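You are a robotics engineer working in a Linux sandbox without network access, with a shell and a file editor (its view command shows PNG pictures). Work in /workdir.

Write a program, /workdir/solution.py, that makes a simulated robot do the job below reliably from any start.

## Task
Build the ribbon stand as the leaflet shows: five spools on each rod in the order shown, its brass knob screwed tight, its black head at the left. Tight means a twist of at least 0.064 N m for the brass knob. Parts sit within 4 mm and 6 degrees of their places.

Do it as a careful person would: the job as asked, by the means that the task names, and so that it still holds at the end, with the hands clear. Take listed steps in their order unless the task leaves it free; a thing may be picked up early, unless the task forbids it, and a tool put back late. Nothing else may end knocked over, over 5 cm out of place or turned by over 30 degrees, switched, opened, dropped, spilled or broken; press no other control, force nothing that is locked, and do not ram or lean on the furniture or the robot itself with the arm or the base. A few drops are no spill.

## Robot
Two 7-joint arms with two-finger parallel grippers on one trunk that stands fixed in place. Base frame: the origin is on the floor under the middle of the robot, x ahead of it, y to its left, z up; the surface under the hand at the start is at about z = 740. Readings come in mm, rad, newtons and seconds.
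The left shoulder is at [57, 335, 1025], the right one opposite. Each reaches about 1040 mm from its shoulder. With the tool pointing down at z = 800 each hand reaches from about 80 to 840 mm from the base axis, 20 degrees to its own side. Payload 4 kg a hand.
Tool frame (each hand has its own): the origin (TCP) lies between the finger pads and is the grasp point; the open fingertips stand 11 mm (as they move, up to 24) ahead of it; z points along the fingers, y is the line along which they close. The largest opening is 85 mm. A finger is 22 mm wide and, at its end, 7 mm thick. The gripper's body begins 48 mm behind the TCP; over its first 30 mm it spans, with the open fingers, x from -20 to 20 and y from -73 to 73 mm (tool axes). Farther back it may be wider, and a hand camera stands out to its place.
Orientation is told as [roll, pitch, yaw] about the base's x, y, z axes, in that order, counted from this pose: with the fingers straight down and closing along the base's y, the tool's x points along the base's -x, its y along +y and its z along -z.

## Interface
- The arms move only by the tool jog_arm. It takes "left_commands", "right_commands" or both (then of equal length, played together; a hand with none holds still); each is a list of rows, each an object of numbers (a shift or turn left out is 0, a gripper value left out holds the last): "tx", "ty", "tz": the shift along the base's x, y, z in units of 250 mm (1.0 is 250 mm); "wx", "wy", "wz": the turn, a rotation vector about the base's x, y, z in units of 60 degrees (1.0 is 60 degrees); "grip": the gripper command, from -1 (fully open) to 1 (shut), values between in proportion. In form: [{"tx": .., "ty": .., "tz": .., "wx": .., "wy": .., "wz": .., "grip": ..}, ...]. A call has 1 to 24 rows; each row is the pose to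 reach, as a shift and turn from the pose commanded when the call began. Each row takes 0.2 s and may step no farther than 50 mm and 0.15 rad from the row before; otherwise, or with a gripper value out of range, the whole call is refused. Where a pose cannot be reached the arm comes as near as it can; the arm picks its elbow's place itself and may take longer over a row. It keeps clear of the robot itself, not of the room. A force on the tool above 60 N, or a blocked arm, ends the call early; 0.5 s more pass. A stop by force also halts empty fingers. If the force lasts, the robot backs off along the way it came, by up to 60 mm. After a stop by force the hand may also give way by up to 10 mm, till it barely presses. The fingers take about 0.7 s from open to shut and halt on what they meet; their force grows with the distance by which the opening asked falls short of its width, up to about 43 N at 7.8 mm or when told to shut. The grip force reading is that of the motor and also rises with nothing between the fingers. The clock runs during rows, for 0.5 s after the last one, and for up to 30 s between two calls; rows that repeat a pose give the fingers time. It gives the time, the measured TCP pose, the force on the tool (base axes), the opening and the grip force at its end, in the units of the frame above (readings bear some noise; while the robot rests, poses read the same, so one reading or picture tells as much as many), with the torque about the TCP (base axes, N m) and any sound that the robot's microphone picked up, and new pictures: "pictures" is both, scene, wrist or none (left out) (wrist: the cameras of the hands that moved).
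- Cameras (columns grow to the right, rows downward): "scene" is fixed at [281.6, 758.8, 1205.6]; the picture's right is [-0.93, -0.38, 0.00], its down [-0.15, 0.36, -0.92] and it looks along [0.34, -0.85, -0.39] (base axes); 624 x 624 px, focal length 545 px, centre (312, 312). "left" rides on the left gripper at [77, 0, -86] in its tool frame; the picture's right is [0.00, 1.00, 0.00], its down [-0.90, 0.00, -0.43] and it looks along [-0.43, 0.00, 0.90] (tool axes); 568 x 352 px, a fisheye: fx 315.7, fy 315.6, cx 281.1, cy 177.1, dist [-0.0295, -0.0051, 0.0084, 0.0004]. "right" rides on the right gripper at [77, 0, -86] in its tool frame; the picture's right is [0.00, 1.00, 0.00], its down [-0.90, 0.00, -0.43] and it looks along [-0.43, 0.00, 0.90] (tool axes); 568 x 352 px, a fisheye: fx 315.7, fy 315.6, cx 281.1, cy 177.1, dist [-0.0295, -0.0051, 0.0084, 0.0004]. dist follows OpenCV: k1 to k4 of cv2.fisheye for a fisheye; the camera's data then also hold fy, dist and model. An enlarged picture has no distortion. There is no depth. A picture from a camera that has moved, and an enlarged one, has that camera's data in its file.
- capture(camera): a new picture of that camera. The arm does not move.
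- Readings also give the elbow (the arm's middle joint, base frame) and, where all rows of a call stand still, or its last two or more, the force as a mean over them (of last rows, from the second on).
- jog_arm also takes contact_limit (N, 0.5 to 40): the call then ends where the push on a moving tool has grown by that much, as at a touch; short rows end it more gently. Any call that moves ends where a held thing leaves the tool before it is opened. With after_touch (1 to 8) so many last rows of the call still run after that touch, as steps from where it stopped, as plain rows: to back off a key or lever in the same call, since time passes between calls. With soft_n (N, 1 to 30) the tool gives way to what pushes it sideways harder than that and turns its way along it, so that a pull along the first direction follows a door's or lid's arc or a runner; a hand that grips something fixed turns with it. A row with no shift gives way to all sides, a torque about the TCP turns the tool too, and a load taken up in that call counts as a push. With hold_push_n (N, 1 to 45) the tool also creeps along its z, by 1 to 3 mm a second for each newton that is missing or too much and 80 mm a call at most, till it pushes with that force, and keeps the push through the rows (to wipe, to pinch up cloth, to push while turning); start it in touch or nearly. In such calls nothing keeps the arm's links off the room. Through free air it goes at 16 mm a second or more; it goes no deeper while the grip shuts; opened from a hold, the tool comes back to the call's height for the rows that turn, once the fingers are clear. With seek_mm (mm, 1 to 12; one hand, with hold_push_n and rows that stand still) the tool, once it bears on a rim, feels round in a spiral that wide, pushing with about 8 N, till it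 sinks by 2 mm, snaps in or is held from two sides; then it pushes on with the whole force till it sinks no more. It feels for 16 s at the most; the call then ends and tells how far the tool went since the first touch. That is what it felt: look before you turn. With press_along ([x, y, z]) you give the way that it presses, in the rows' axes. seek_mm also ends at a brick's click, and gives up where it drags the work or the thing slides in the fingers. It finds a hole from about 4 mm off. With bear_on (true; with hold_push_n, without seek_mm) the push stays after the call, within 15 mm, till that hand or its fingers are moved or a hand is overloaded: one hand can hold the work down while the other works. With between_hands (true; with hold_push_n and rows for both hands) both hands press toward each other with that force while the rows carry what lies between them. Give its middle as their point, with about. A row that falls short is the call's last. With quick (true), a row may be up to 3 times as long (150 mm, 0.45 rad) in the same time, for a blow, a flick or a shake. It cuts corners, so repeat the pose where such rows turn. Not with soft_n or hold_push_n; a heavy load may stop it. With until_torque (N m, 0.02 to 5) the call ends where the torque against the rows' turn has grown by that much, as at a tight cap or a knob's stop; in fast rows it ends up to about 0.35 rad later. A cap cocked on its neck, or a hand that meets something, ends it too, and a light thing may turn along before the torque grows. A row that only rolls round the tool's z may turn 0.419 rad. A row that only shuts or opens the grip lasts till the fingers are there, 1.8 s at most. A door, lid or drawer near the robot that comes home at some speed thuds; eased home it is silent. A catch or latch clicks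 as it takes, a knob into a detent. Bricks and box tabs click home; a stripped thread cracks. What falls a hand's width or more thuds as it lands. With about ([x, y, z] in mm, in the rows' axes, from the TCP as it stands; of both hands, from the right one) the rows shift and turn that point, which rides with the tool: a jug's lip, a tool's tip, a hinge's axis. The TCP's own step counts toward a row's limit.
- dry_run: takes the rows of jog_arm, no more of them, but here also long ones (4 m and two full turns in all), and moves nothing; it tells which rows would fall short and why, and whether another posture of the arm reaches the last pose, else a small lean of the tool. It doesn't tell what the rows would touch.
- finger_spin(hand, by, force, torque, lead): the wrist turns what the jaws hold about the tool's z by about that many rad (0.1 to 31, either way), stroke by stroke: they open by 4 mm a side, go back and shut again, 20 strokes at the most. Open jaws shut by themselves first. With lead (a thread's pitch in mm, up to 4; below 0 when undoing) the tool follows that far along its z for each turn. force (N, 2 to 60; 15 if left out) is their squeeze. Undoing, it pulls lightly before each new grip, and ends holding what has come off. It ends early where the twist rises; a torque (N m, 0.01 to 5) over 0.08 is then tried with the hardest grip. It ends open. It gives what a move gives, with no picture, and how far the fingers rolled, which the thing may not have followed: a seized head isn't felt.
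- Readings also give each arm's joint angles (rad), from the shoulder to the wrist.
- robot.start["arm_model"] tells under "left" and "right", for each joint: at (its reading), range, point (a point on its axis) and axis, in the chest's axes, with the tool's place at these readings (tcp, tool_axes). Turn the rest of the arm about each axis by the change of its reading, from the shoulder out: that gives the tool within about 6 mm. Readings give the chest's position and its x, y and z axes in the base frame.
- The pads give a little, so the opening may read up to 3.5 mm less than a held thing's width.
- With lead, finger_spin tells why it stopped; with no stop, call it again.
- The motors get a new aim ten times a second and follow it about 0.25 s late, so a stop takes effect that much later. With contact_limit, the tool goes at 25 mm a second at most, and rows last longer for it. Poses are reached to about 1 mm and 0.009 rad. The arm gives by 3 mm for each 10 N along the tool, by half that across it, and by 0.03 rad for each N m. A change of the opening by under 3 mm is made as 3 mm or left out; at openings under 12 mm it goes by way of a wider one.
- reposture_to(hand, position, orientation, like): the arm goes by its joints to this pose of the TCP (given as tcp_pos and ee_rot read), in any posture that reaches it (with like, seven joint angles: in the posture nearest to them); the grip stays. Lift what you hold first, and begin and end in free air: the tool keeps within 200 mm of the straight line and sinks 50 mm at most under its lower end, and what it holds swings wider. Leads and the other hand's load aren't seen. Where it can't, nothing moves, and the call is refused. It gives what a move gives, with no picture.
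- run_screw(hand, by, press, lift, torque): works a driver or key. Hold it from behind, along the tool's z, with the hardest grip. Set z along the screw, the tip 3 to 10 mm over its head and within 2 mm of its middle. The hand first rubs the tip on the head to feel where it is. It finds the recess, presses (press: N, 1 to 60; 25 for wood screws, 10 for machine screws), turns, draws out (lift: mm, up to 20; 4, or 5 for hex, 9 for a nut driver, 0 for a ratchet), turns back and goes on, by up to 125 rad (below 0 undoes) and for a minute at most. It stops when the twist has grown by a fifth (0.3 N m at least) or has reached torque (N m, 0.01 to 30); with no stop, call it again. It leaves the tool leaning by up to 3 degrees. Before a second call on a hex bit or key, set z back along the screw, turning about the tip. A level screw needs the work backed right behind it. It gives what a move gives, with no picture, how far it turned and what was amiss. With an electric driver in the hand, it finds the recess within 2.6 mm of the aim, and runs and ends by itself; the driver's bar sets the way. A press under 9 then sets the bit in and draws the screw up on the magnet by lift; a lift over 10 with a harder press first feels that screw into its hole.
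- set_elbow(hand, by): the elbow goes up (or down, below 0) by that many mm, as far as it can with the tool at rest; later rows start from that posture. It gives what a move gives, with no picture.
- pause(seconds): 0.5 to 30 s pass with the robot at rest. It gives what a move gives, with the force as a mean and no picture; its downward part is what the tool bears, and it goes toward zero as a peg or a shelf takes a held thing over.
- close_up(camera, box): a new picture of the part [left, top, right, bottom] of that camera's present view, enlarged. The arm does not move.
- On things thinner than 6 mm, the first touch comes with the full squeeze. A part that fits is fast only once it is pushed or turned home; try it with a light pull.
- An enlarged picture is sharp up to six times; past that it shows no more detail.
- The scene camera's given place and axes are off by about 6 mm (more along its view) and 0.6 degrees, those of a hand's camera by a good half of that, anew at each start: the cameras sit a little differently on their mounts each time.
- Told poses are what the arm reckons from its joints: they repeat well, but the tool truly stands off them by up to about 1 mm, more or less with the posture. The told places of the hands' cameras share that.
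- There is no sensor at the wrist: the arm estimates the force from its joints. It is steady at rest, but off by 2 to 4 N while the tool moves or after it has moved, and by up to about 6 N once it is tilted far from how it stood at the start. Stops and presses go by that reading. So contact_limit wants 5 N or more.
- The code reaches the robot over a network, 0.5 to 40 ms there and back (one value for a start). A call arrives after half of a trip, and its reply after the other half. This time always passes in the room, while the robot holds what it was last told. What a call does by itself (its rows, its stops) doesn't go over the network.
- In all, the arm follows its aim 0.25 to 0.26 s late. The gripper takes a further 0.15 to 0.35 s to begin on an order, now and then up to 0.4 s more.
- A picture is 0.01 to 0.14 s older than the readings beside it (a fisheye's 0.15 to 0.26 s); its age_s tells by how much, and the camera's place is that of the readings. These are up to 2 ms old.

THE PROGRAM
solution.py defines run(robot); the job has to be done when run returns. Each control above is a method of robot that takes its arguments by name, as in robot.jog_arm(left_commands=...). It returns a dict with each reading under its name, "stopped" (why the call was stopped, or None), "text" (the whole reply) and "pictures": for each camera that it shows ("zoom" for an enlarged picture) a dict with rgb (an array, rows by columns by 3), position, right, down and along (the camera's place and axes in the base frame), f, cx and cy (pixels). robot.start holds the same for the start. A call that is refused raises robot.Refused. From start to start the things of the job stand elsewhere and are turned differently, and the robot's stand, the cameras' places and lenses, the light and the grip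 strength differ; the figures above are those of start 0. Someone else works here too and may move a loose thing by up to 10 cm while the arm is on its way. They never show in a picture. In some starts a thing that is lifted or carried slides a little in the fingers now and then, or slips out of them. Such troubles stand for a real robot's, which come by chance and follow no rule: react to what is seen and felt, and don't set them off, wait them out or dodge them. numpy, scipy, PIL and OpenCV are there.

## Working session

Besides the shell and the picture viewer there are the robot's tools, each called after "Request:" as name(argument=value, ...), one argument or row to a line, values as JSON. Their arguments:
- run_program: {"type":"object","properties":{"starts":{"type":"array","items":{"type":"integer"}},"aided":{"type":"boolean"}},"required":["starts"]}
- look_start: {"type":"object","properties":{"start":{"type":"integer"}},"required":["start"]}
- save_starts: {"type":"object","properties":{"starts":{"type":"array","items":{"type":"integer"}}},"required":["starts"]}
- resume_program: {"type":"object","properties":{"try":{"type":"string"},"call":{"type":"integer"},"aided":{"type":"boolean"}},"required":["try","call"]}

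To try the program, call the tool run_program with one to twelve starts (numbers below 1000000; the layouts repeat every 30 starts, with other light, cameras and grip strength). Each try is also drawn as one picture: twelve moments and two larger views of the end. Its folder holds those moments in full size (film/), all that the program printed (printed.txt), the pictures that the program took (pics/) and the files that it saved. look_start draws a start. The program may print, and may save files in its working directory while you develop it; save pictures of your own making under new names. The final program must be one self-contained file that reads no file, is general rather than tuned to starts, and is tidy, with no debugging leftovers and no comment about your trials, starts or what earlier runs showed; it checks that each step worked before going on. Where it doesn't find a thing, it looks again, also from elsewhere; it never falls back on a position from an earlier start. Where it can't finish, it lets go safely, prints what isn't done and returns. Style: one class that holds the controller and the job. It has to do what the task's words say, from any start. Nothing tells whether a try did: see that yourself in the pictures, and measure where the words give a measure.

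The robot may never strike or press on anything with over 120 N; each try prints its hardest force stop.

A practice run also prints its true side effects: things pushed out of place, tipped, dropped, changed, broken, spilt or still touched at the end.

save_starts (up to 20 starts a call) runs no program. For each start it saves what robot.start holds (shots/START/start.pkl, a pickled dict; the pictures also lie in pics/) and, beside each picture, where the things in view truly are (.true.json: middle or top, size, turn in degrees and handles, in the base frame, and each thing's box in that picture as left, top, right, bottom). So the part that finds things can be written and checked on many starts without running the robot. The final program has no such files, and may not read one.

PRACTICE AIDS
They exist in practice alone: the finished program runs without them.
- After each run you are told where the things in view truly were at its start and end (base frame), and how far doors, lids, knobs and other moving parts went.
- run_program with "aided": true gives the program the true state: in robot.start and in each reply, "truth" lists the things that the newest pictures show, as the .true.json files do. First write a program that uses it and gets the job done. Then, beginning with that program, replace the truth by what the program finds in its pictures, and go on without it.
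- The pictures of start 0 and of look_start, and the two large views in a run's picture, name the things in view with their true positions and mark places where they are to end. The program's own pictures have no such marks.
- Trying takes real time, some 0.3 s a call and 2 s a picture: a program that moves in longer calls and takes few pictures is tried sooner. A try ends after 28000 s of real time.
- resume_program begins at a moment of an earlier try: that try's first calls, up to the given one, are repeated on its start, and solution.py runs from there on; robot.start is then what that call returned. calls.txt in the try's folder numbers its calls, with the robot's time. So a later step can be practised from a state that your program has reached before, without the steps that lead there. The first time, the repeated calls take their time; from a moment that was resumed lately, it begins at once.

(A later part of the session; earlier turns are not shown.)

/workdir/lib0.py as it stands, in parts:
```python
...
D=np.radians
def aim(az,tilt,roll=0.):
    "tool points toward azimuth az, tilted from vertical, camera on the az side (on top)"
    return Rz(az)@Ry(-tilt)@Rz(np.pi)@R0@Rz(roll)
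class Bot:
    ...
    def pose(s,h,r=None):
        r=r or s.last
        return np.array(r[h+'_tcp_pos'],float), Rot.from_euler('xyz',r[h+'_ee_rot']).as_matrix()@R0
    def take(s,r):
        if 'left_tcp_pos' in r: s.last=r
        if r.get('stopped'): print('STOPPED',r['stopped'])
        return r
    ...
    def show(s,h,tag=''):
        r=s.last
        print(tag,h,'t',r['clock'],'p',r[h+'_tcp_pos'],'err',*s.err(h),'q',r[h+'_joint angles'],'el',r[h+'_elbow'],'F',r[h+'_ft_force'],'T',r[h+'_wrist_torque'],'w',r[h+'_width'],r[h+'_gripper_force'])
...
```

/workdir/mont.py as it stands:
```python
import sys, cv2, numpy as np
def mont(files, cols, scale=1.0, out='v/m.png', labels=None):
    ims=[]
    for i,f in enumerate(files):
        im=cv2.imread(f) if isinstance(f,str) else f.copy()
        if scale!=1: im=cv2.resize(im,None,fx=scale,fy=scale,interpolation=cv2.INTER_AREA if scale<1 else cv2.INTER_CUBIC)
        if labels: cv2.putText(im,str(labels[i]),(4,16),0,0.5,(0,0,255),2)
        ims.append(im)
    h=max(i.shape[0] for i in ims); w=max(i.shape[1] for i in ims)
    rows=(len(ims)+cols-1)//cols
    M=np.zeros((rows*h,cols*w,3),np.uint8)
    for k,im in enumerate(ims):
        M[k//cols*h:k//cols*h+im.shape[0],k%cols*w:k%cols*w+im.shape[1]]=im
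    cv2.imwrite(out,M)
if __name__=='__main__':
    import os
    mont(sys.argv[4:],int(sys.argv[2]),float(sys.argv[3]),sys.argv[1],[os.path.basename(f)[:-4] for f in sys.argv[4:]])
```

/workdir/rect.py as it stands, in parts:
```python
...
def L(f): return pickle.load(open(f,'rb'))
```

Request:
resume_program(
  try="007_start7",
  call=14,
  aided=true,
)

```text
start 7: the program ran to its end; ended at 116 s after 72 calls; force stops 0; side effects: none; picture: runs/016_start7/film.png
truly, at the start (base frame, mm): stand base middle [487.0, 22.0, 749.0], turned -93.0 degrees; side panel middle [702.0, 174.0, 815.0], turned -63.0 degrees; side panel middle [730.0, 121.0, 815.0], turned -63.0 degrees; spool rod middle [500.0, 209.0, 816.0], turned 153.0 degrees; red ribbon spool middle [730.0, -230.0, 751.0], turned 111.0 degrees; orange ribbon spool middle [710.0, -120.0, 751.0], turned 127.0 degrees; yellow ribbon spool middle [494.0, -285.0, 751.0], turned -98.0 degrees; green ribbon spool middle [571.0, -149.0, 751.0], turned 148.0 degrees; teal ribbon spool middle [403.0, -270.0, 751.0], turned 64.0 degrees; spool rod middle [433.0, 291.0, 816.0], turned 112.0 degrees; black ribbon spool middle [598.0, -303.0, 751.0], turned -67.0 degrees; blue ribbon spool middle [468.0, -136.0, 751.0], turned -16.0 degrees; purple ribbon spool middle [725.0, 325.0, 751.0], turned -148.0 degrees; pink ribbon spool middle [498.0, -370.0, 751.0], turned -146.0 degrees; white ribbon spool middle [749.0, -327.0, 751.0], turned 168.0 degrees; brass knob middle [411.0, 441.0, 754.0], turned -58.0 degrees
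truly, at the end (base frame, mm): stand base middle [487.0, 27.0, 749.0], turned -92.0 degrees; side panel middle [655.0, -83.0, 757.0], turned -39.0 degrees; side panel middle [730.0, 121.0, 815.0], turned -63.0 degrees; spool rod middle [500.0, 209.0, 816.0], turned 153.0 degrees; red ribbon spool middle [730.0, -230.0, 751.0], turned 111.0 degrees; orange ribbon spool middle [717.0, -126.0, 751.0], turned 127.0 degrees; yellow ribbon spool middle [494.0, -285.0, 751.0], turned -98.0 degrees; green ribbon spool middle [571.0, -149.0, 751.0], turned 148.0 degrees; teal ribbon spool middle [403.0, -270.0, 751.0], turned 64.0 degrees; spool rod middle [433.0, 291.0, 816.0], turned 112.0 degrees; black ribbon spool middle [598.0, -303.0, 751.0], turned -67.0 degrees; blue ribbon spool middle [468.0, -136.0, 751.0], turned -16.0 degrees; purple ribbon spool middle [725.0, 325.0, 751.0], turned -148.0 degrees; pink ribbon spool middle [498.0, -370.0, 751.0], turned -146.0 degrees; white ribbon spool middle [749.0, -327.0, 751.0], turned 168.0 degrees; brass knob middle [411.0, 441.0, 754.0], turned -58.0 degrees
 joints allow a turn about the tool's z of: [4.538, -3.142] | the left tool went since the first touch: [1.6, 4.0, -17.3] | stopped in row 4 (left hand): it sank and bears again, or is held from two sides; the commanded pose is now the measured one
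  after tcp -5.4 0.4 -2.6 tab -4.7 0.9 yaw 0.009 F [-0.3, -0.2, 1.3]
  truth [('side panel', [484.0, -45.0, 838.0], -93.0, 0), ('side panel', [730.0, 121.0, 815.0], -63.0, 0)]
  truth [('stand base', [487.0, 27.0, 749.0], -92.0, 0)]
seek 1 -3 103.6 tcp 7.0 -4.9 13.3 tab 7.6 -4.1 yaw 0.000 F [2.1, 1.3, 9.2] left joints allow a turn about the tool's z of: [4.538, -3.142] | the left tool went since the first touch: [-2.2, -5.3, -0.8]
  after tcp 7.0 -4.9 13.3 tab 7.6 -4.1 yaw 0.000 F [1.9, 1.4, 9.2]
SHORT left joints allow a turn about the tool's z of: [4.538, -3.142]
  truth [('side panel', [483.0, -45.0, 839.0], -93.0, 0), ('side panel', [730.0, 121.0, 815.0], -63.0, 0)]
  truth [('stand base', [487.0, 27.0, 749.0], -92.0, 0)]
STOPPED stopped in row 5 (left hand): the force on the tool changed by as much as was asked; the commanded pose now lies on the row's line, as far along as the tool got
SHORT left joints allow a turn about the tool's z of: [4.538, -3.142] | stopped in row 5 (left hand): the force on the tool changed by as much as was asked; the commanded pose now lies on the row's line, as far along as the tool got
tcp 0.1 -0.4 13.9 tab -0.1 -0.6 yaw 0.000 F [-1.4, -0.6, 0.8]
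drag left t 110.0 p [526.9, -41.6, 863.7] err [-0.1  0.4 -0.2] [-0.004 -0.001  0.001] q [0.869, 0.74, 0.162, 1.419, 0.129, 0.834, -0.997] el [248.0, 116.1, 1335.1] F [-1.0, -0.6, 2.2] T [-0.08, 0.16, 0.07] w 8.8 24.3
drag left t 111.3 p [555.2, -34.9, 863.5] err [ 0.5  0.5 -0.4] [-0.003 -0.006 -0.001] q [0.869, 0.803, 0.225, 1.297, 0.089, 0.93, -1.138] el [260.0, 101.9, 1316.1] F [1.0, -0.8, 1.2] T [0.07, 0.31, 0.1] w 8.8 24.9
drag left t 112.6 p [581.0, -25.7, 863.1] err [ 0.2  0.6 -0.8] [ 0.004 -0.    -0.002] q [0.852, 0.874, 0.279, 1.152, 0.042, 1.056, -1.271] el [277.9, 90.0, 1292.9] F [0.4, -0.8, 2.6] T [-0.08, 0.27, 0.11] w 8.8 25.3
drag left t 113.9 p [604.6, -14.2, 863.0] err [-0.2  0.9 -0.9] [ 0.001  0.001 -0.001] q [0.822, 0.944, 0.326, 1.009, -0.005, 1.176, -1.414] el [297.1, 83.1, 1270.0] F [0.2, -0.9, 0.7] T [0.14, 0.19, 0.07] w 8.8 24.3
  truth [('side panel', [594.0, -25.0, 827.0], -45.0, 1), ('side panel', [730.0, 121.0, 815.0], -63.0, 0)]
  truth [('stand base', [487.0, 27.0, 749.0], -92.0, 0)]
real 137.96470737457275
```

```bash
cd /workdir && cut -c1-420 runs/016_start7/printed.txt | head -50
```

```text
DRY {'stopped': None, 'text': 'left hand would fall short: row 1 (row 1: joint 4 at its end (1 is at the shoulder); short by 239.0 mm and 0.0 rad; no clear posture reaches the last pose from here)', 'left hand would fall short': 'row 1 (row 1: joint 4 at its end (1 is at the shoulder); short by 239.0 mm and 0.0 rad; no clear posture reaches the last pose from here)', 'truth': [{'name': 'stand base', 'centre': [487.0,
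DRY every row is in reach
DRY left hand would fall short: row 2 (row 2: joint 6, 7 at its end (1 is at the shoulder); short by 2.0 mm and 2.217 rad; another posture of the arm reaches the last pose)
1 0 tcp 0.8 0.2 20.2 tab 1.0 -0.2 yaw -0.006 F [-0.4, 0.2, -0.9] -> tcp 0.3 0.3 13.0 tab 0.2 -0.2 yaw -0.005 F [-1.3, 0.8, 3.8]
-1 0 tcp -1.5 0.0 20.2 tab -1.2 -0.4 yaw -0.006 F [0.5, -0.3, 0.6] -> tcp -0.8 -0.3 10.8 tab -0.9 -0.3 yaw -0.007 F [0.1, 1.0, 1.1]
2 0 tcp 1.9 -0.7 19.9 tab 1.6 -0.4 yaw -0.007 F [1.7, 0.6, 0.2] -> tcp 2.4 -0.1 15.3 tab 2.1 0.3 yaw -0.007 F [-1.0, 1.0, 7.8]
-2 0 tcp -2.0 0.0 20.4 tab -2.3 0.3 yaw -0.007 F [1.1, -0.1, 0.4] -> tcp -1.9 -0.1 10.5 tab -1.7 0.2 yaw -0.005 F [0.1, -1.6, -0.1]
3 0 tcp 3.3 -0.3 20.4 tab 3.0 -0.1 yaw -0.007 F [-0.7, 1.4, -0.2] -> tcp 3.8 -0.1 15.2 tab 3.5 0.4 yaw -0.007 F [-2.0, 1.1, 7.6]
0 1 tcp 0.7 1.2 19.9 tab 0.4 1.4 yaw -0.007 F [-0.3, 2.0, 0.4] -> tcp -0.1 0.2 12.7 tab -0.5 0.5 yaw -0.006 F [-1.2, 1.8, 6.0]
0 -1 tcp 0.1 -1.2 19.7 tab -0.2 -0.9 yaw -0.007 F [-0.4, 0.5, 0.0] -> tcp -0.1 -0.8 10.8 tab -0.5 -0.5 yaw -0.006 F [-0.1, 0.7, 1.5]
0 2 tcp -0.4 1.5 19.8 tab -0.7 1.7 yaw -0.007 F [0.7, 0.2, 1.5] -> tcp 0.4 1.8 15.2 tab 0.1 2.3 yaw -0.007 F [-1.5, 1.0, 8.2]
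0 -2 tcp 0.0 -2.6 20.6 tab -0.3 -2.4 yaw -0.007 F [0.3, 0.1, 0.1] -> tcp 0.4 -1.8 14.9 tab 0.1 -1.7 yaw -0.007 F [0.3, 0.8, 8.8]
0 3 tcp 0.2 3.5 19.9 tab -0.1 3.7 yaw -0.007 F [0.5, 0.5, 0.2] -> tcp 0.1 2.9 15.2 tab -0.2 3.5 yaw -0.005 F [-1.4, 2.0, 8.3]
0 -3 tcp -0.1 -3.0 20.3 tab -0.4 -2.7 yaw -0.006 F [1.1, 0.6, 0.1] -> tcp -0.3 -2.5 14.9 tab -0.6 -2.5 yaw -0.006 F [-0.4, 1.1, 6.0]
  truth [('side panel', [480.0, -45.0, 833.0], -93.0, 1), ('side panel', [730.0, 121.0, 815.0], -63.0, 0)]
  truth [('stand base', [487.0, 23.0, 749.0], -93.0, 0)]
STOPPED stopped in row 4 (left hand): it sank and bears again, or is held from two sides; the commanded pose is now the measured one
seek 2 2 69.6 tcp -3.2 0.7 -2.4 tab -3.5 1.4 yaw 0.020 F [0.1, 0.7, 1.6] left joints allow a turn about the tool's z of: [4.538, -3.142] | the left tool went since the first touch: [-0.7, 5.8, -17.8] | stopped in row 4 (left hand): it sank and bears again, or is held from two sides; the commanded pose is now the measured one
  after tcp -3.2 0.7 -2.4 tab -3.5 1.4 yaw 0.019 F [0.1, 0.7, 1.6]
  truth [('side panel', [484.0, -45.0, 838.0], -93.0, 0), ('side panel', [730.0, 121.0, 815.0], -63.0, 0)]
  truth [('stand base', [487.0, 25.0, 749.0], -92.0, 0)]
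STOPPED stopped in row 4 (left hand): it sank and bears again, or is held from two sides; the commanded pose is now the measured one
seek -2.5 -1 81.5 tcp -5.5 0.4 -2.6 tab -4.8 0.9 yaw 0.009 F [-0.4, -0.2, 1.4] left joints allow a turn about the tool's z of: [4.538, -3.142] | the left tool went since the first touch: [1.6, 4.0, -17.3] | stopped in row 4 (left hand): it sank and bears again, or is held from two sides; the commanded pose is now the measured one
  after tcp -5.4 0.4 -2.6 tab -4.7 0.9 yaw 0.009 F [-0.3, -0.2, 1.3]
  truth [('side panel', [484.0, -45.0, 838.0], -93.0, 0), ('side panel', [730.0, 121.0, 815.0], -63.0, 0)]
  truth [('stand base', [487.0, 27.0, 749.0], -92.0, 0)]
seek 1 -3 103.6 tcp 7.0 -4.9 13.3 tab 7.6 -4.1 yaw 0.000 F [2.1, 1.3, 9.2] left joints allow a turn about the tool's z of: [4.538, -3.142] | the left tool went since the first touch: [-2.2, -5.3, -0.8]
  after tcp 7.0 -4.9 13.3 tab 7.6 -4.1 yaw 0.000 F [1.9, 1.4, 9.2]
SHORT left joints allow a turn about the tool's z of: [4.538, -3.142]
  truth [('side panel', [483.0, -45.0, 839.0], -93.0, 0), ('side panel', [730.0, 121.0, 815.0], -63.0, 0)]
  truth [('stand base', [487.0, 27.0, 749.0], -92.0, 0)]
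STOPPED stopped in row 5 (left hand): the force on the tool changed by as much as was asked; the commanded pose now lies on the row's line, as far along as the tool got
SHORT left joints allow a turn about the tool's z of: [4.538, -3.142] | stopped in row 5 (left hand): the force on the tool changed by as much as was asked; the commanded pose now lies on the row's line, as far along as the tool got
tcp 0.1 -0.4 13.9 tab -0.1 -0.6 yaw 0.000 F [-1.4, -0.6, 0.8]
drag left t 110.0 p [526.9, -41.6, 863.7] err [-0.1  0.4 -0.2] [-0.004 -0.001  0.001] q [0.869, 0.74, 0.162, 1.419, 0.129, 0.834, -0.997] el [248.0, 116.1, 1335.1] F [-1.0, -0.6, 2.2] T [-0.08, 0.16, 0.07] w 8.8 24.3
drag left t 111.3 p [555.2, -34.9, 863.5] err [ 0.5  0.5 -0.4] [-0.003 -0.006 -0.001] q [0.869, 0.803, 0.225, 1.297, 0.089, 0.93, -1.138] el [260.0, 101.9, 1316.1] F [1.0, -0.8, 1.2] T [0.07, 0.31, 0.1] w 8.8 24.9
drag left t 112.6 p [581.0, -25.7, 863.1] err [ 0.2  0.6 -0.8] [ 0.004 -0.    -0.002] q [0.852, 0.874, 0.279, 1.152, 0.042, 1.056, -1.271] el [277.9, 90.0, 1292.9] F [0.4, -0.8, 2.6] T [-0.08, 0.27, 0.11] w 8.8 25.3
drag left t 113.9 p [604.6, -14.2, 863.0] err [-0.2  0.9 -0.9] [ 0.001  0.001 -0.001] q [0.822, 0.944, 0.326, 1.009, -0.005, 1.176, -1.414] el [297.1, 83.1, 1270.0] F [0.2, -0.9, 0.7] T [0.14, 0.19, 0.07] w 8.8 24.3
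  truth [('side panel', [594.0, -25.0, 827.0], -45.0, 1), ('side panel', [730.0, 121.0, 815.0], -63.0, 0)]
  truth [('stand base', [487.0, 27.0, 749.0], -92.0, 0)]
real 137.96470737457275
```

View /workdir/runs/016_start7/film.png

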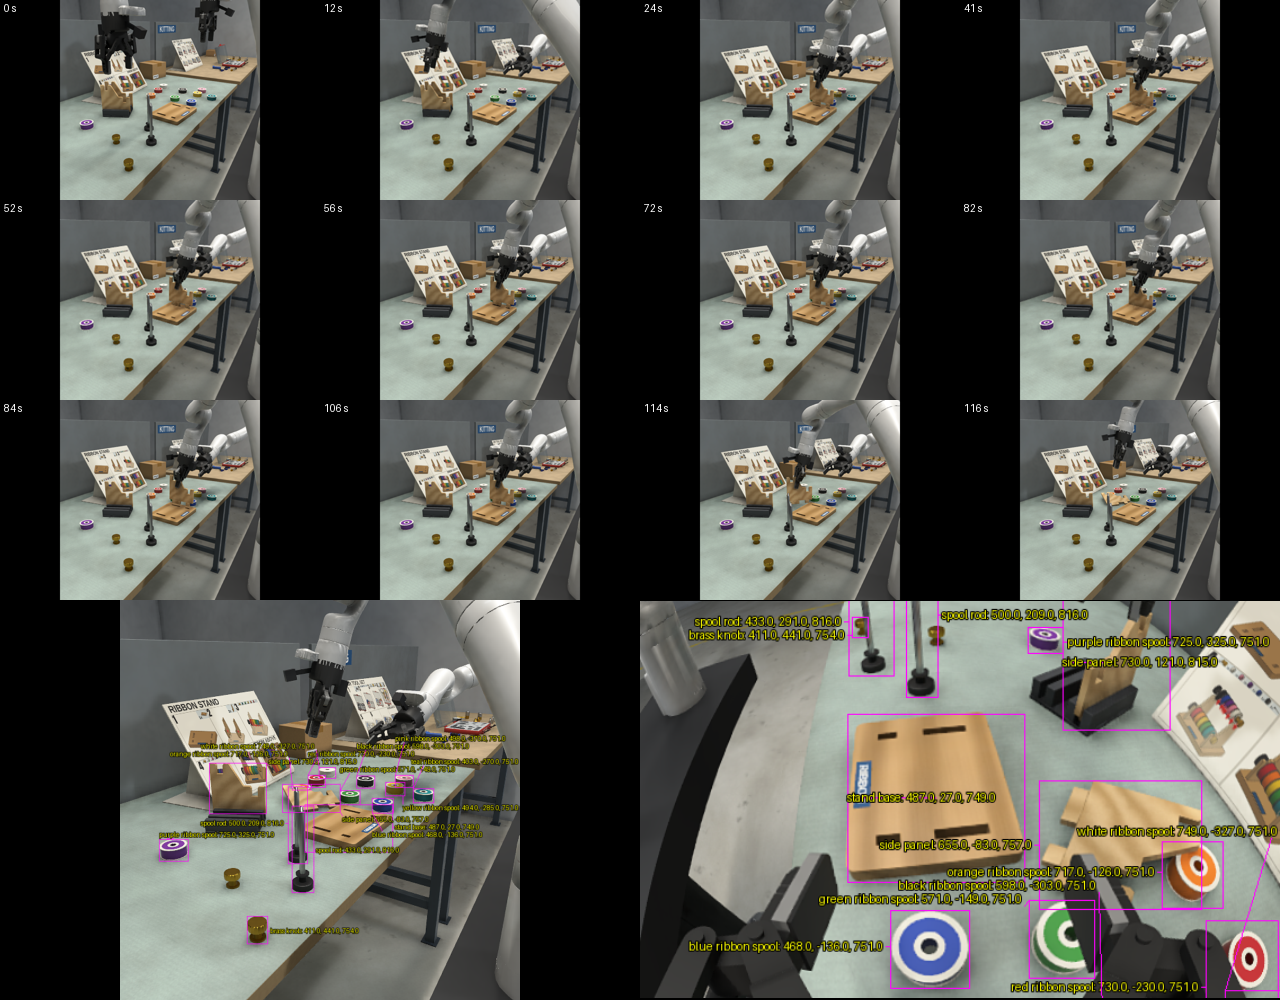

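```bash
cd /workdir
python3 -c "
import pickle,numpy as np
for s in range(20):
    st=pickle.load(open(f'shots/{s}/start.pkl','rb'))
    print(s,st['left_tcp_pos'],st['left_ee_rot'],st['left_joint angles'][6],st['right_tcp_pos'],st['right_ee_rot'],st['right_joint angles'][6],st['chest position'],np.round(st['pictures']['scene']['position']))
print(st.keys()); print({k:(v if k!='rgb' else v.shape) for k,v in st['pictures']['left'].items()})
"
python3 - <<'E'
from rect import *
from mont import mont
ims=[]
for f,o,ra,rb in [('runs/006_start3/rodhead.pkl',None,(-25,25),(-5,40)),('runs/010_start7/k0l.pkl',None,(-25,25),(130,180))]:
    p=L(f); print(f,p['position'],p['along'],p['f'])
E
ls runs/009* runs/010* runs/013* runs/015*
```

```text
0 [489.7, 235.6, 1038.5] [0.0, 0.0, 0.0] 2.398 [526.2, -135.0, 1005.8] [-0.002, 0.0, 0.0] 2.484 [-0.1, 0.1, 1024.8] [ 282.  759. 1206.]
1 [467.8, 276.8, 1084.3] [0.0, 0.0, 0.0] 2.761 [450.6, -92.6, 1075.9] [0.0, -0.002, 0.0] 2.466 [0.1, -0.0, 1024.9] [ -157. -1122.  1121.]
2 [525.2, 272.7, 988.2] [0.0, 0.0, 0.0] 2.386 [448.9, -102.4, 1051.5] [0.0, -0.002, -0.002] 2.426 [-0.0, 0.1, 1024.9] [ 322. -917. 1117.]
3 [523.0, 346.9, 1032.2] [0.002, -0.002, -0.002] -2.655 [535.0, -91.9, 1000.6] [0.0, -0.002, -0.002] 2.438 [-0.0, 0.0, 1024.9] [ 285. -860. 1186.]
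4 [429.3, 333.5, 1085.1] [0.0, -0.002, 0.0] 2.58 [533.8, -99.7, 1008.3] [0.0, 0.0, 0.002] 2.475 [-0.0, -0.1, 1025.0] [ 388.  843. 1125.]
5 [473.1, 269.5, 1003.3] [0.0, -0.002, 0.0] 2.779 [455.6, -61.1, 1007.2] [-0.002, 0.0, 0.003] 2.403 [-0.1, -0.1, 1024.9] [  18. 1528. 1190.]
6 [462.6, 286.1, 1056.2] [-0.002, 0.0, 0.0] 2.697 [517.2, -166.8, 1029.0] [-0.002, -0.002, -0.002] 2.529 [-0.0, -0.1, 1024.7] [ 106.  712. 1189.]
7 [493.0, 367.4, 1015.5] [-0.001, -0.001, 0.0] -2.834 [373.7, -42.0, 1079.1] [0.0, 0.0, 0.0] 2.361 [0.0, 0.1, 1024.7] [  76.  825. 1135.]
8 [479.5, 255.5, 1065.3] [0.0, 0.0, 0.0] 2.686 [442.9, -123.2, 1068.4] [0.0, 0.0, 0.0] 2.435 [-0.0, -0.0, 1024.7] [ -30. 1010. 1210.]
9 [515.3, 401.1, 1002.1] [-0.002, 0.0, -0.001] -2.55 [455.2, -66.7, 1078.6] [0.0, 0.0, -0.002] 2.471 [0.1, 0.0, 1024.9] [ 436. -887. 1292.]
10 [424.1, 177.0, 1084.1] [0.0, 0.002, -0.002] 2.55 [512.2, -181.2, 986.8] [0.0, 0.0, 0.0] 2.461 [-0.3, -0.1, 1024.9] [  358. -1020.  1176.]
11 [510.1, 411.1, 1018.1] [0.002, -0.002, 0.003] -2.744 [451.0, -89.2, 1087.2] [0.0, 0.0, 0.0] 2.466 [0.1, 0.1, 1025.0] [ 268. -849. 1256.]
12 [532.2, 332.1, 995.2] [0.002, 0.0, 0.0] -2.791 [537.5, -81.5, 983.0] [0.0, -0.002, 0.0] 2.48 [-0.0, 0.0, 1024.7] [ -18. 1072. 1310.]
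13 [479.5, 256.3, 1059.4] [0.0, 0.0, 0.0] 2.606 [417.7, -192.2, 1086.6] [0.002, -0.002, -0.002] 2.573 [0.1, 0.1, 1024.8] [ 332.  795. 1178.]
14 [491.7, 389.1, 988.6] [0.0, 0.001, 0.0] -2.819 [531.9, -112.2, 983.0] [0.0, 0.0, 0.0] 2.457 [0.2, -0.1, 1024.6] [  157. -1158.  1239.]
15 [493.2, 229.1, 1042.9] [0.0, -0.002, 0.0] 2.761 [497.8, -217.0, 1014.5] [0.0, 0.0, 0.0] 2.442 [0.0, -0.0, 1024.7] [ 294.  672. 1250.]
16 [507.7, 194.6, 1007.6] [0.0, 0.0, 0.0] 2.443 [511.7, -181.8, 1016.5] [0.0, 0.0, 0.0] 2.496 [0.1, 0.0, 1024.9] [ 206.  779. 1102.]
17 [462.4, 285.7, 1034.6] [0.0, 0.0, 0.0] 2.574 [518.2, -163.4, 1030.8] [0.0, -0.002, 0.002] 2.499 [-0.1, 0.0, 1025.0] [ 365. 1112. 1319.]
18 [480.0, 255.1, 998.0] [0.0, 0.0, 0.0] 2.557 [419.6, -188.1, 1076.2] [0.0, 0.0, 0.0] 2.588 [0.0, -0.1, 1024.7] [  300. -1011.  1092.]
19 [485.9, 243.4, 1004.5] [0.0, 0.0, -0.006] 2.766 [523.2, -148.7, 1013.5] [0.0, 0.0, -0.002] 2.492 [-0.1, 0.0, 1024.7] [ 121. -823. 1262.]
dict_keys(['stopped', 'text', 'clock', 'left_tcp_pos', 'left_ee_rot', 'left_ft_force', 'left_wrist_torque', 'left_width', 'left_gripper_force', 'left_joint angles', 'left_elbow', 'right_tcp_pos', 'right_ee_rot', 'right_ft_force', 'right_wrist_torque', 'right_width', 'right_gripper_force', 'right_joint angles', 'right_elbow', 'chest position', 'chest axes', 'pictures', 'arm_model'])
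{'position': array([ 409.7,  243.4, 1090.2]), 'right': array([ 4.1e-03,  1.0e+00, -1.0e-04]), 'down': array([ 0.9031, -0.0037,  0.4294]), 'along': array([ 0.4294, -0.0018, -0.9031]), 'f': 315.7, 'cx': 281.1, 'cy': 177.1, 'fy': 315.6, 'dist': array([-0.0295, -0.0051,  0.0084,  0.0004]), 'model': 'fisheye', 'age_s': 0.206, 'rgb': (352, 568, 3)}
runs/006_start3/rodhead.pkl [482.6 390.1 976.2] [ 0.1983 -0.7333 -0.6503] 2118.9
runs/010_start7/k0l.pkl [ 576.2  208.7 1013.1] [-0.4308 -0.0013 -0.9024] 1017.9
runs/009_start7:
calls.txt
film
film.png
k0.pkl
k0.png
k0l.pkl
k0l.png
k1.pkl
k1.png
k2.pkl
k2.png
knobpre.pkl
knobpre.png
pics
printed.txt
solution.py

runs/010_start7:
calls.txt
film
film.png
k0.pkl
k0.png
k0l.pkl
k0l.png
k1.pkl
k1.png
k2.pkl
k2.png
pics
printed.txt
solution.py

runs/013_start7:
calls.txt
film
film.png
k2.pkl
k2.png
pics
printed.txt
solution.py

runs/015_start7:
calls.txt
film
film.png
pics
printed.txt
solution.py
```

```bash
cd /workdir && python3 mont.py v/m.png 3 1 runs/006_start3/rodhead.png runs/006_start3/rodtip.png runs/013_start7/k2.png runs/009_start7/knobpre.png runs/010_start7/k0l.png runs/008_start7/over1.png; cat e5.py | head -40
```

```text
def run(robot):
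    print(list(robot.start))
    b=Bot(robot); b.arms=mkarms(ST); t0=time.time()
    L,Rr='left','right'
    rod=np.array([500,209,740.]); Rt=aim(D(45),D(42)); ut=np.array([np.cos(D(45)),np.sin(D(45)),0])
    for k,(c,xy) in [(4,('teal',(403,-270)))]:
        az=D(-50); R=aim(az,D(42)); u=np.array([np.cos(az),np.sin(az),0]); g=np.array([*xy,765.])-4*u
        b.move(Rr,[520,-100,950],aim(D(10),D(42)),step=48,hold=0)
        b.move(Rr,g+[0,0,150],R,grip=1-2*70/85,step=48,hold=0)
        b.move(Rr,g,R,step=25); b.show(Rr,'at')
        b.width(Rr,0); b.show(Rr,'grip')
        b.move(Rr,g+[0,0,170],step=40,hold=0)
        t=rod-4*ut+[0,0,152+25+6]
        b.move(Rr,[520,-100,950],aim(D(10),D(42)),step=48,hold=0)
        b.move(Rr,t+[0,0,10],Rt,step=48,hold=0); b.move(Rr,t,hold=2); b.show(Rr,'over')
        r=b.move(Rr,rod-4*ut+[0,0,28+22*k+25+3],step=10); b.show(Rr,'down')
        b.width(Rr,70)
        b.move(Rr,b.cmd[Rr][0]-50*ut+[0,0,40],step=30,hold=0)
    b.move(Rr,[500,60,920],aim(D(70),D(65)),step=48); b.show(Rr)
    R=aim(D(0),0); g=np.array([411,441,740+32.])
    repost(b,L,g+[0,0,200],R)
    b.move(L,g+[0,0,50],grip=1-2*45/85,hold=2); b.zat(L,[411,441,760],40,'knobpre')
    b.move(L,g,step=25); b.show(L); b.width(L,0); b.show(L,'grip')
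    b.move(L,g+[0,0,190],hold=0)
    b.move(L,rod+[0,0,32+152+20],hold=0); b.move(L,rod+[0,0,32+152+3],hold=2); b.show(L,'over')
    b.zat(Rr,rod+[0,0,160],35,'k0'); b.zat(L,rod+[0,0,160],35,'k0l')
    r=b.move(L,rod+[0,0,32+142],step=2,contact_limit=5); b.show(L,'down'); print(txt(r))
    b.zat(Rr,rod+[0,0,160],35,'k1'); tr(b,'knob'); tr(b,'rod')
    r=b.take(robot.finger_spin(hand=L,by=6.28,lead=1.0,torque=0.08)); b.show(L,'spin'); print(txt(r))
    b.zat(Rr,rod+[0,0,160],35,'k2'); tr(b,'knob'); tr(b,'rod')
    print('real',time.time()-t0)
```

View /workdir/v/m.png

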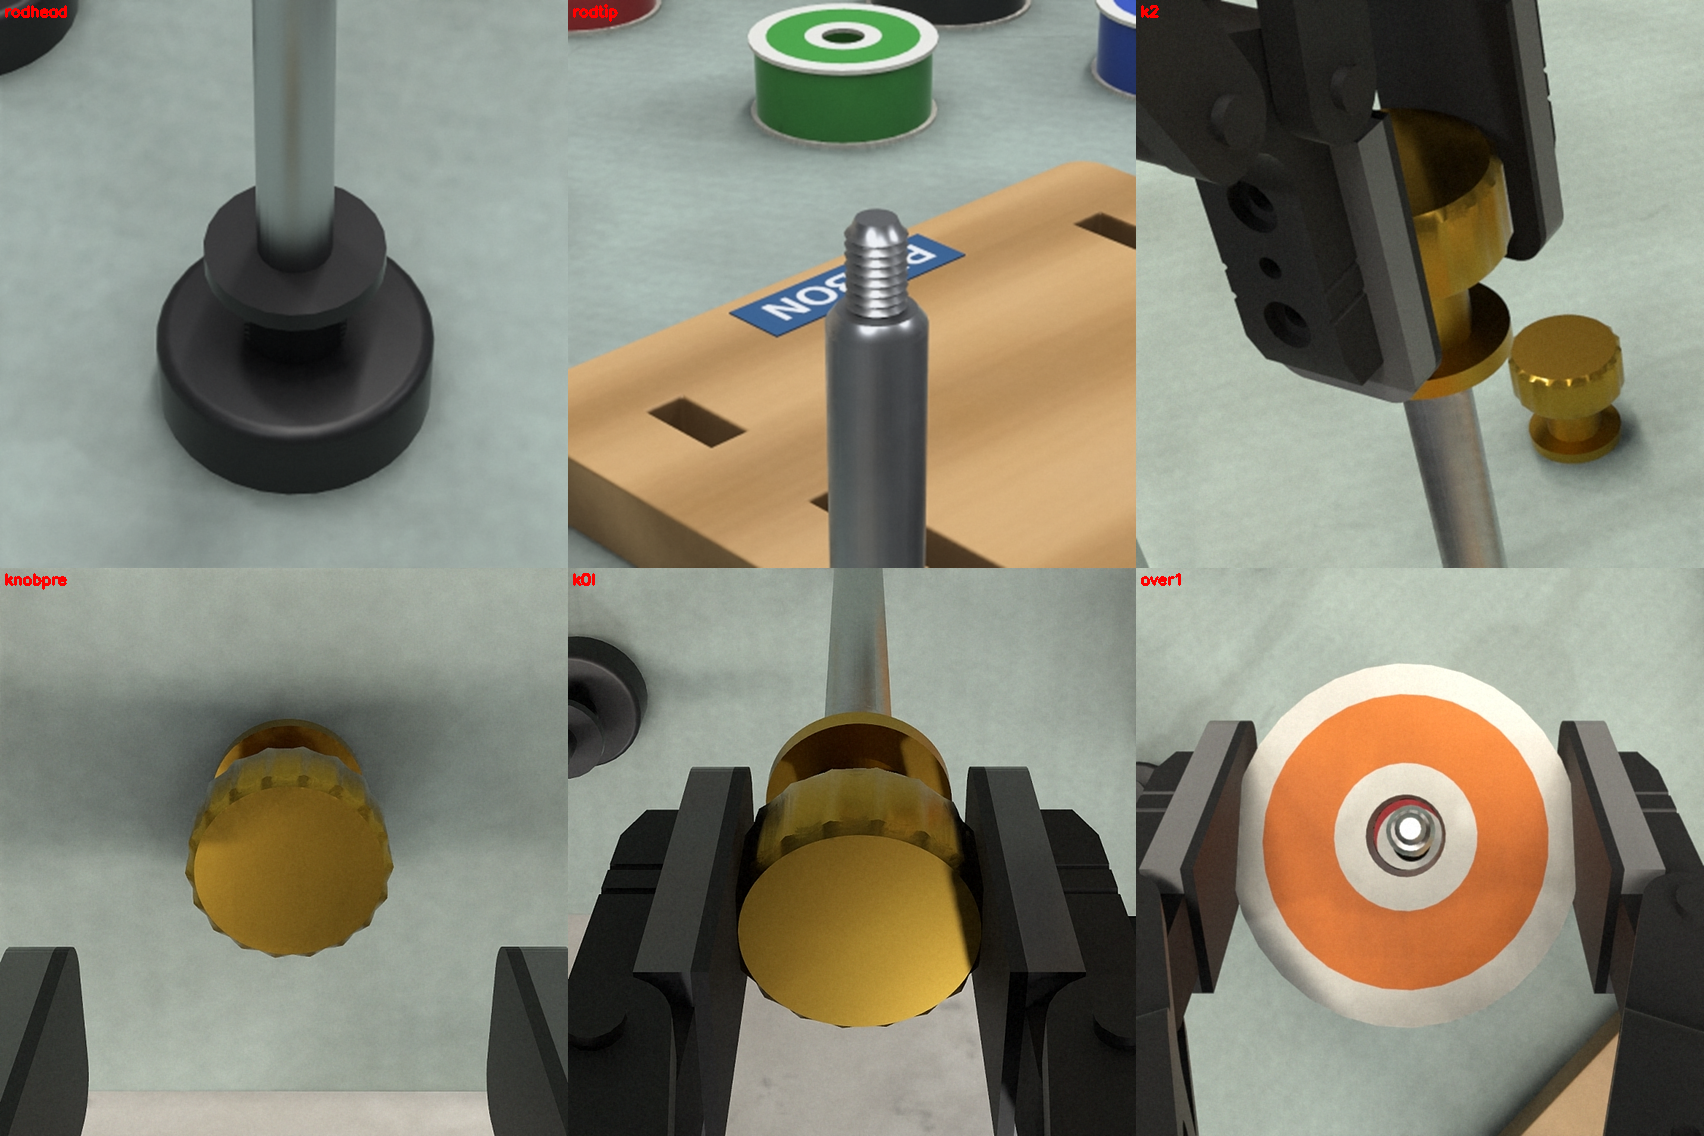

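```bash
cd /workdir && ls runs/007_start7/pics | head; cat > e10.py <<'E'
def both(b,goal,n,grip=None):
    rows={}
    for h,(p,yaw,tilt,y0,t0) in goal.items():
        p0,R=b.cmd[h]
        P=[(p0+(np.array(p)-p0)*k/n,aim(y0+(yaw-y0)*k/n,t0+(tilt-t0)*k/n)) for k in range(1,n+1)]
        P+=P[-1:]*1
        rows[h+'_commands']=b.rows(h,P,grip); b.cmd[h]=P[-1]
    r=b.take(b.r.jog_arm(**rows,pictures='wrist'))
    for h in goal: b.show(h)
    return r
def run(robot):
    b=Bot(robot); t0=time.time(); print('T0',t0)
    V=[(h,dict(robot.start['pictures'][h]),b.pose(h)) for h in('left','right')]
    y0={h:np.pi*np.sign(s*(b.last[h+'_joint angles'][6])) for h,s in(('left',-1),('right',1))}
    S={'left':1,'right':-1}
    def add(r):
        for h in S: V.append((h,dict(r['pictures'][h]),b.pose(h)))
    add(both(b,{h:([560,220*S[h],1040],y0[h]/2,D(10),y0[h],0) for h in S},13))
    add(both(b,{h:([650,220*S[h],1040],0,D(25),y0[h]/2,D(10)) for h in S},13))
    add(both(b,{h:([420,220*S[h],1040],0,D(25),0,D(25)) for h in S},6))
    pickle.dump(dict(V=V,scene=robot.start['pictures']['scene']),open('survey.pkl','wb'))
    print('real',time.time()-t0)
E
cat lib0.py kin0.py e10.py > solution.py
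```

```text
000_left.json
000_left.png
000_right.json
000_right.png
000_scene.json
000_scene.png
006_left.json
006_left.png
007_zoom.json
007_zoom.png
```

Request:
run_program(
  starts=[0,1,2,3,4,5,6,8,9,10,13,14],
)

```text
start 0: the program ran to its end; ended at 9 s after 3 calls; force stops 0; side effects: none; picture: runs/017_start0/film.png
truly, at the start (base frame, mm): stand base middle [716.0, -28.0, 749.0], turned -80.0 degrees; side panel middle [685.0, 185.0, 815.0], turned -97.0 degrees; side panel middle [677.0, 125.0, 815.0], turned -97.0 degrees; spool rod middle [535.0, 53.0, 816.0], turned -79.0 degrees; red ribbon spool middle [717.0, -296.0, 751.0], turned 94.0 degrees; orange ribbon spool middle [770.0, -183.0, 751.0], turned -104.0 degrees; yellow ribbon spool middle [540.0, -334.0, 751.0], turned -88.0 degrees; green ribbon spool middle [571.0, -127.0, 751.0], turned -73.0 degrees; teal ribbon spool middle [496.0, -418.0, 751.0], turned 79.0 degrees; spool rod middle [487.0, 131.0, 816.0], turned -101.0 degrees; black ribbon spool middle [586.0, -246.0, 751.0], turned -65.0 degrees; blue ribbon spool middle [478.0, -185.0, 751.0], turned -131.0 degrees; purple ribbon spool middle [756.0, 323.0, 751.0], turned -103.0 degrees; pink ribbon spool middle [638.0, -352.0, 751.0], turned 89.0 degrees; white ribbon spool middle [732.0, -388.0, 751.0], turned -37.0 degrees; brass knob middle [577.0, 198.0, 754.0], turned 92.0 degrees
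truly, at the end (base frame, mm): stand base middle [716.0, -28.0, 749.0], turned -80.0 degrees; side panel middle [685.0, 185.0, 815.0], turned -97.0 degrees; side panel middle [677.0, 125.0, 815.0], turned -97.0 degrees; spool rod middle [535.0, 53.0, 816.0], turned -79.0 degrees; red ribbon spool middle [717.0, -296.0, 751.0], turned 94.0 degrees; orange ribbon spool middle [770.0, -183.0, 751.0], turned -104.0 degrees; yellow ribbon spool middle [540.0, -334.0, 751.0], turned -88.0 degrees; green ribbon spool middle [571.0, -127.0, 751.0], turned -73.0 degrees; teal ribbon spool middle [496.0, -418.0, 751.0], turned 79.0 degrees; spool rod middle [487.0, 131.0, 816.0], turned -101.0 degrees; black ribbon spool middle [586.0, -246.0, 751.0], turned -65.0 degrees; blue ribbon spool middle [478.0, -185.0, 751.0], turned -131.0 degrees; purple ribbon spool middle [756.0, 323.0, 751.0], turned -103.0 degrees; pink ribbon spool middle [638.0, -352.0, 751.0], turned 89.0 degrees; white ribbon spool middle [732.0, -388.0, 751.0], turned -37.0 degrees; brass knob middle [577.0, 198.0, 754.0], turned 92.0 degrees
T0 1798160121.2288086
 left t 3.4 p [560.3, 220.4, 1040.3] err [0.3 0.4 0.3] [ 0.003  0.002 -0.002] q [-0.323, 0.602, -0.812, 1.241, 0.267, 1.4, 1.157] el [280.0, 412.1, 1373.9] F [-0.7, 0.9, 0.7] T [-0.16, -0.06, 0.09] w 85.1 0.1
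 right t 3.4 p [559.9, -220.2, 1039.8] err [-0.1 -0.2 -0.2] [ 0.    -0.002 -0.003] q [-0.07, 0.499, -0.307, 1.258, -0.026, 1.368, 1.374] el [259.0, -350.1, 1395.0] F [0.2, -0.7, -1.8] T [0.09, 0.02, -0.12] w 85.1 0.1
 left t 6.7 p [650.1, 220.0, 1040.1] err [0.1 0.  0.1] [-0.002  0.     0.001] q [0.04, 0.438, -0.297, 1.431, 0.314, 0.887, -0.435] el [237.1, 329.0, 1407.1] F [-1.7, 1.7, 0.1] T [-0.45, -0.02, -0.03] w 85.1 0.0
 right t 6.7 p [649.7, -220.0, 1039.9] err [-0.3  0.  -0.1] [ 0.002 -0.002  0.   ] q [0.325, 0.414, 0.141, 1.449, 0.038, 0.853, -0.227] el [223.1, -280.9, 1409.9] F [0.2, -1.2, -1.7] T [0.23, 0.02, 0.09] w 85.1 0.0
 left t 8.6 p [420.1, 220.2, 1039.6] err [ 0.1  0.2 -0.4] [-0.002 -0.002  0.001] q [0.063, -0.08, -0.347, 2.051, 0.208, 0.771, -0.534] el [25.1, 338.1, 1444.0] F [0.7, 1.0, -0.2] T [-0.12, 0.17, 0.12] w 85.1 0.0
 right t 8.6 p [419.4, -219.9, 1039.9] err [-0.6  0.1 -0.1] [ 0.002 -0.004  0.002] q [0.518, -0.087, 0.068, 2.065, 0.271, 0.782, -0.602] el [31.0, -353.2, 1443.9] F [-0.2, 0.6, 1.2] T [0.05, 0.16, 0.02] w 85.1 0.0
real 14.837430477142334

start 1: the program ran to its end; ended at 9 s after 3 calls; force stops 0; side effects: none; picture: runs/017_start1/film.png
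truly, at the start (base frame, mm): stand base middle [597.0, -13.0, 749.0], turned 89.0 degrees; side panel middle [759.0, 90.0, 815.0], turned -85.0 degrees; side panel middle [764.0, 30.0, 815.0], turned -85.0 degrees; spool rod middle [464.0, 165.0, 816.0], turned -88.0 degrees; red ribbon spool middle [782.0, -305.0, 751.0], turned 141.0 degrees; orange ribbon spool middle [738.0, -169.0, 751.0], turned 129.0 degrees; yellow ribbon spool middle [554.0, -243.0, 751.0], turned -179.0 degrees; green ribbon spool middle [751.0, -55.0, 751.0], turned 160.0 degrees; teal ribbon spool middle [536.0, -389.0, 751.0], turned 78.0 degrees; spool rod middle [646.0, 217.0, 816.0], turned -30.0 degrees; black ribbon spool middle [667.0, -304.0, 751.0], turned -62.0 degrees; blue ribbon spool middle [464.0, -68.0, 751.0], turned 163.0 degrees; purple ribbon spool middle [764.0, 260.0, 751.0], turned 5.0 degrees; pink ribbon spool middle [597.0, -476.0, 751.0], turned -167.0 degrees; white ribbon spool middle [734.0, -441.0, 751.0], turned -31.0 degrees; brass knob middle [565.0, 183.0, 754.0], turned 122.0 degrees
truly, at the end (base frame, mm): stand base middle [597.0, -13.0, 749.0], turned 89.0 degrees; side panel middle [759.0, 90.0, 815.0], turned -85.0 degrees; side panel middle [764.0, 30.0, 815.0], turned -85.0 degrees; spool rod middle [464.0, 165.0, 816.0], turned -88.0 degrees; red ribbon spool middle [782.0, -305.0, 751.0], turned 141.0 degrees; orange ribbon spool middle [738.0, -169.0, 751.0], turned 129.0 degrees; yellow ribbon spool middle [554.0, -243.0, 751.0], turned -179.0 degrees; green ribbon spool middle [751.0, -55.0, 751.0], turned 160.0 degrees; teal ribbon spool middle [536.0, -389.0, 751.0], turned 78.0 degrees; spool rod middle [646.0, 217.0, 816.0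], turned -30.0 degrees; black ribbon spool middle [667.0, -304.0, 751.0], turned -62.0 degrees; blue ribbon spool middle [464.0, -68.0, 751.0], turned 163.0 degrees; purple ribbon spool middle [764.0, 260.0, 751.0], turned 5.0 degrees; pink ribbon spool middle [597.0, -476.0, 751.0], turned -167.0 degrees; white ribbon spool middle [734.0, -441.0, 751.0], turned -31.0 degrees; brass knob middle [565.0, 183.0, 754.0], turned 122.0 degrees
T0 1798160219.7836094
 left t 3.4 p [560.1, 219.7, 1039.9] err [ 0.1 -0.3 -0.1] [0.001 0.    0.003] q [-0.161, 0.522, -0.473, 1.253, 0.063, 1.37, 1.306] el [264.1, 368.8, 1391.0] F [0.6, 0.9, -1.3] T [-0.23, 0.15, -0.02] w 85.1 0.1
 right t 3.4 p [560.4, -219.7, 1040.0] err [0.4 0.3 0. ] [-0.002  0.    -0.002] q [0.068, 0.482, -0.073, 1.26, -0.14, 1.379, 1.463] el [253.9, -322.2, 1398.0] F [1.7, 0.8, -0.5] T [-0.18, 0.27, -0.09] w 85.1 0.1
 left t 6.7 p [650.0, 219.9, 1039.7] err [ 0.  -0.1 -0.3] [-0.002  0.     0.003] q [0.236, 0.419, 0.003, 1.44, 0.126, 0.862, -0.297] el [226.9, 294.9, 1409.0] F [0.1, 0.0, -0.6] T [-0.01, 0.15, 0.01] w 85.1 0.1
 right t 6.7 p [650.0, -219.6, 1040.0] err [0.  0.4 0. ] [0.003 0.    0.002] q [0.478, 0.426, 0.375, 1.452, -0.112, 0.86, -0.112] el [218.9, -254.0, 1406.9] F [-0.9, 0.5, 0.1] T [-0.04, -0.47, -0.13] w 85.1 0.0
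 left t 8.7 p [419.8, 219.6, 1040.2] err [-0.2 -0.4  0.2] [ 0.    -0.002  0.002] q [0.375, -0.082, -0.063, 2.056, 0.251, 0.782, -0.585] el [29.1, 347.9, 1444.0] F [0.8, 0.2, -0.2] T [0.1, 0.27, 0.01] w 85.1 0.1
 right t 8.7 p [419.4, -219.5, 1040.1] err [-0.6  0.5  0.1] [ 0.    -0.002  0.004] q [0.766, -0.096, 0.293, 2.066, 0.311, 0.794, -0.644] el [35.9, -361.0, 1444.1] F [2.0, -2.3, 0.6] T [0.41, 0.32, -0.01] w 85.1 0.1
real 14.50302505493164

start 2: the program ran to its end; ended at 9 s after 3 calls; force stops 0; side effects: none; picture: runs/017_start2/film.png
truly, at the start (base frame, mm): stand base middle [705.0, 27.0, 749.0], turned -65.0 degrees; side panel middle [752.0, 270.0, 815.0], turned -68.0 degrees; side panel middle [775.0, 215.0, 815.0], turned -68.0 degrees; spool rod middle [511.0, 153.0, 816.0], turned -124.0 degrees; red ribbon spool middle [761.0, -277.0, 751.0], turned -87.0 degrees; orange ribbon spool middle [723.0, -181.0, 751.0], turned 82.0 degrees; yellow ribbon spool middle [497.0, -233.0, 751.0], turned -99.0 degrees; green ribbon spool middle [631.0, -158.0, 751.0], turned -152.0 degrees; teal ribbon spool middle [549.0, -418.0, 751.0], turned 37.0 degrees; spool rod middle [458.0, 223.0, 816.0], turned -134.0 degrees; black ribbon spool middle [624.0, -252.0, 751.0], turned -104.0 degrees; blue ribbon spool middle [513.0, -37.0, 751.0], turned -160.0 degrees; purple ribbon spool middle [690.0, 371.0, 751.0], turned 75.0 degrees; pink ribbon spool middle [640.0, -367.0, 751.0], turned 115.0 degrees; white ribbon spool middle [858.0, -323.0, 751.0], turned 77.0 degrees; brass knob middle [604.0, 184.0, 754.0], turned 51.0 degrees
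truly, at the end (base frame, mm): stand base middle [705.0, 27.0, 749.0], turned -65.0 degrees; side panel middle [752.0, 270.0, 815.0], turned -68.0 degrees; side panel middle [775.0, 215.0, 815.0], turned -68.0 degrees; spool rod middle [511.0, 153.0, 816.0], turned -124.0 degrees; red ribbon spool middle [761.0, -277.0, 751.0], turned -87.0 degrees; orange ribbon spool middle [723.0, -181.0, 751.0], turned 82.0 degrees; yellow ribbon spool middle [497.0, -233.0, 751.0], turned -99.0 degrees; green ribbon spool middle [631.0, -158.0, 751.0], turned -152.0 degrees; teal ribbon spool middle [549.0, -418.0, 751.0], turned 37.0 degrees; spool rod middle [458.0, 223.0, 816.0], turned -134.0 degrees; black ribbon spool middle [624.0, -252.0, 751.0], turned -104.0 degrees; blue ribbon spool middle [513.0, -37.0, 751.0], turned -160.0 degrees; purple ribbon spool middle [690.0, 371.0, 751.0], turned 75.0 degrees; pink ribbon spool middle [640.0, -367.0, 751.0], turned 115.0 degrees; white ribbon spool middle [858.0, -323.0, 751.0], turned 77.0 degrees; brass knob middle [604.0, 184.0, 754.0], turned 51.0 degrees
T0 1798160120.3242552
 left t 3.4 p [559.9, 220.0, 1039.6] err [-0.1  0.  -0.4] [ 0.003 -0.002  0.001] q [-0.379, 0.641, -0.946, 1.244, 0.356, 1.412, 1.089] el [287.1, 428.9, 1365.1] F [-1.6, 0.7, 1.7] T [-0.35, -0.16, -0.02] w 85.2 0.0
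 right t 3.4 p [559.7, -220.5, 1040.0] err [-0.3 -0.5  0. ] [ 0.001 -0.002 -0.001] q [-0.007, 0.487, -0.195, 1.262, -0.084, 1.37, 1.421] el [256.1, -337.1, 1397.0] F [-0.4, 0.1, -0.2] T [-0.14, -0.02, -0.13] w 85.2 0.2
 left t 6.7 p [649.7, 220.4, 1040.0] err [-0.3  0.4  0. ] [-0.002  0.001 -0.002] q [-0.04, 0.454, -0.421, 1.429, 0.391, 0.901, -0.485] el [241.9, 342.9, 1404.0] F [-3.0, 2.3, 1.3] T [-0.38, -0.29, -0.05] w 85.2 0.1
 right t 6.7 p [650.1, -219.6, 1040.4] err [0.1 0.4 0.4] [ 0.002 -0.002  0.001] q [0.389, 0.417, 0.237, 1.449, -0.023, 0.855, -0.18] el [221.1, -270.0, 1409.1] F [-0.7, -1.7, -0.2] T [0.27, -0.16, 0.22] w 85.2 0.1
 left t 8.7 p [419.5, 219.9, 1040.1] err [-0.5 -0.1  0.1] [-0.002  0.    -0.004] q [-0.075, -0.082, -0.468, 2.046, 0.182, 0.771, -0.501] el [22.0, 332.9, 1444.0] F [-1.1, 0.7, 0.1] T [-0.23, -0.04, 0.0] w 85.2 0.1
 right t 8.7 p [419.7, -219.9, 1039.9] err [-0.3  0.1 -0.1] [ 0.004 -0.004  0.003] q [0.618, -0.091, 0.162, 2.066, 0.284, 0.784, -0.614] el [33.0, -356.2, 1444.1] F [-0.7, 0.4, -1.0] T [-0.12, -0.14, 0.06] w 85.2 0.0
real 14.286831855773926

start 3: the program ran to its end; ended at 9 s after 3 calls; force stops 0; side effects: none; picture: runs/017_start3/film.png
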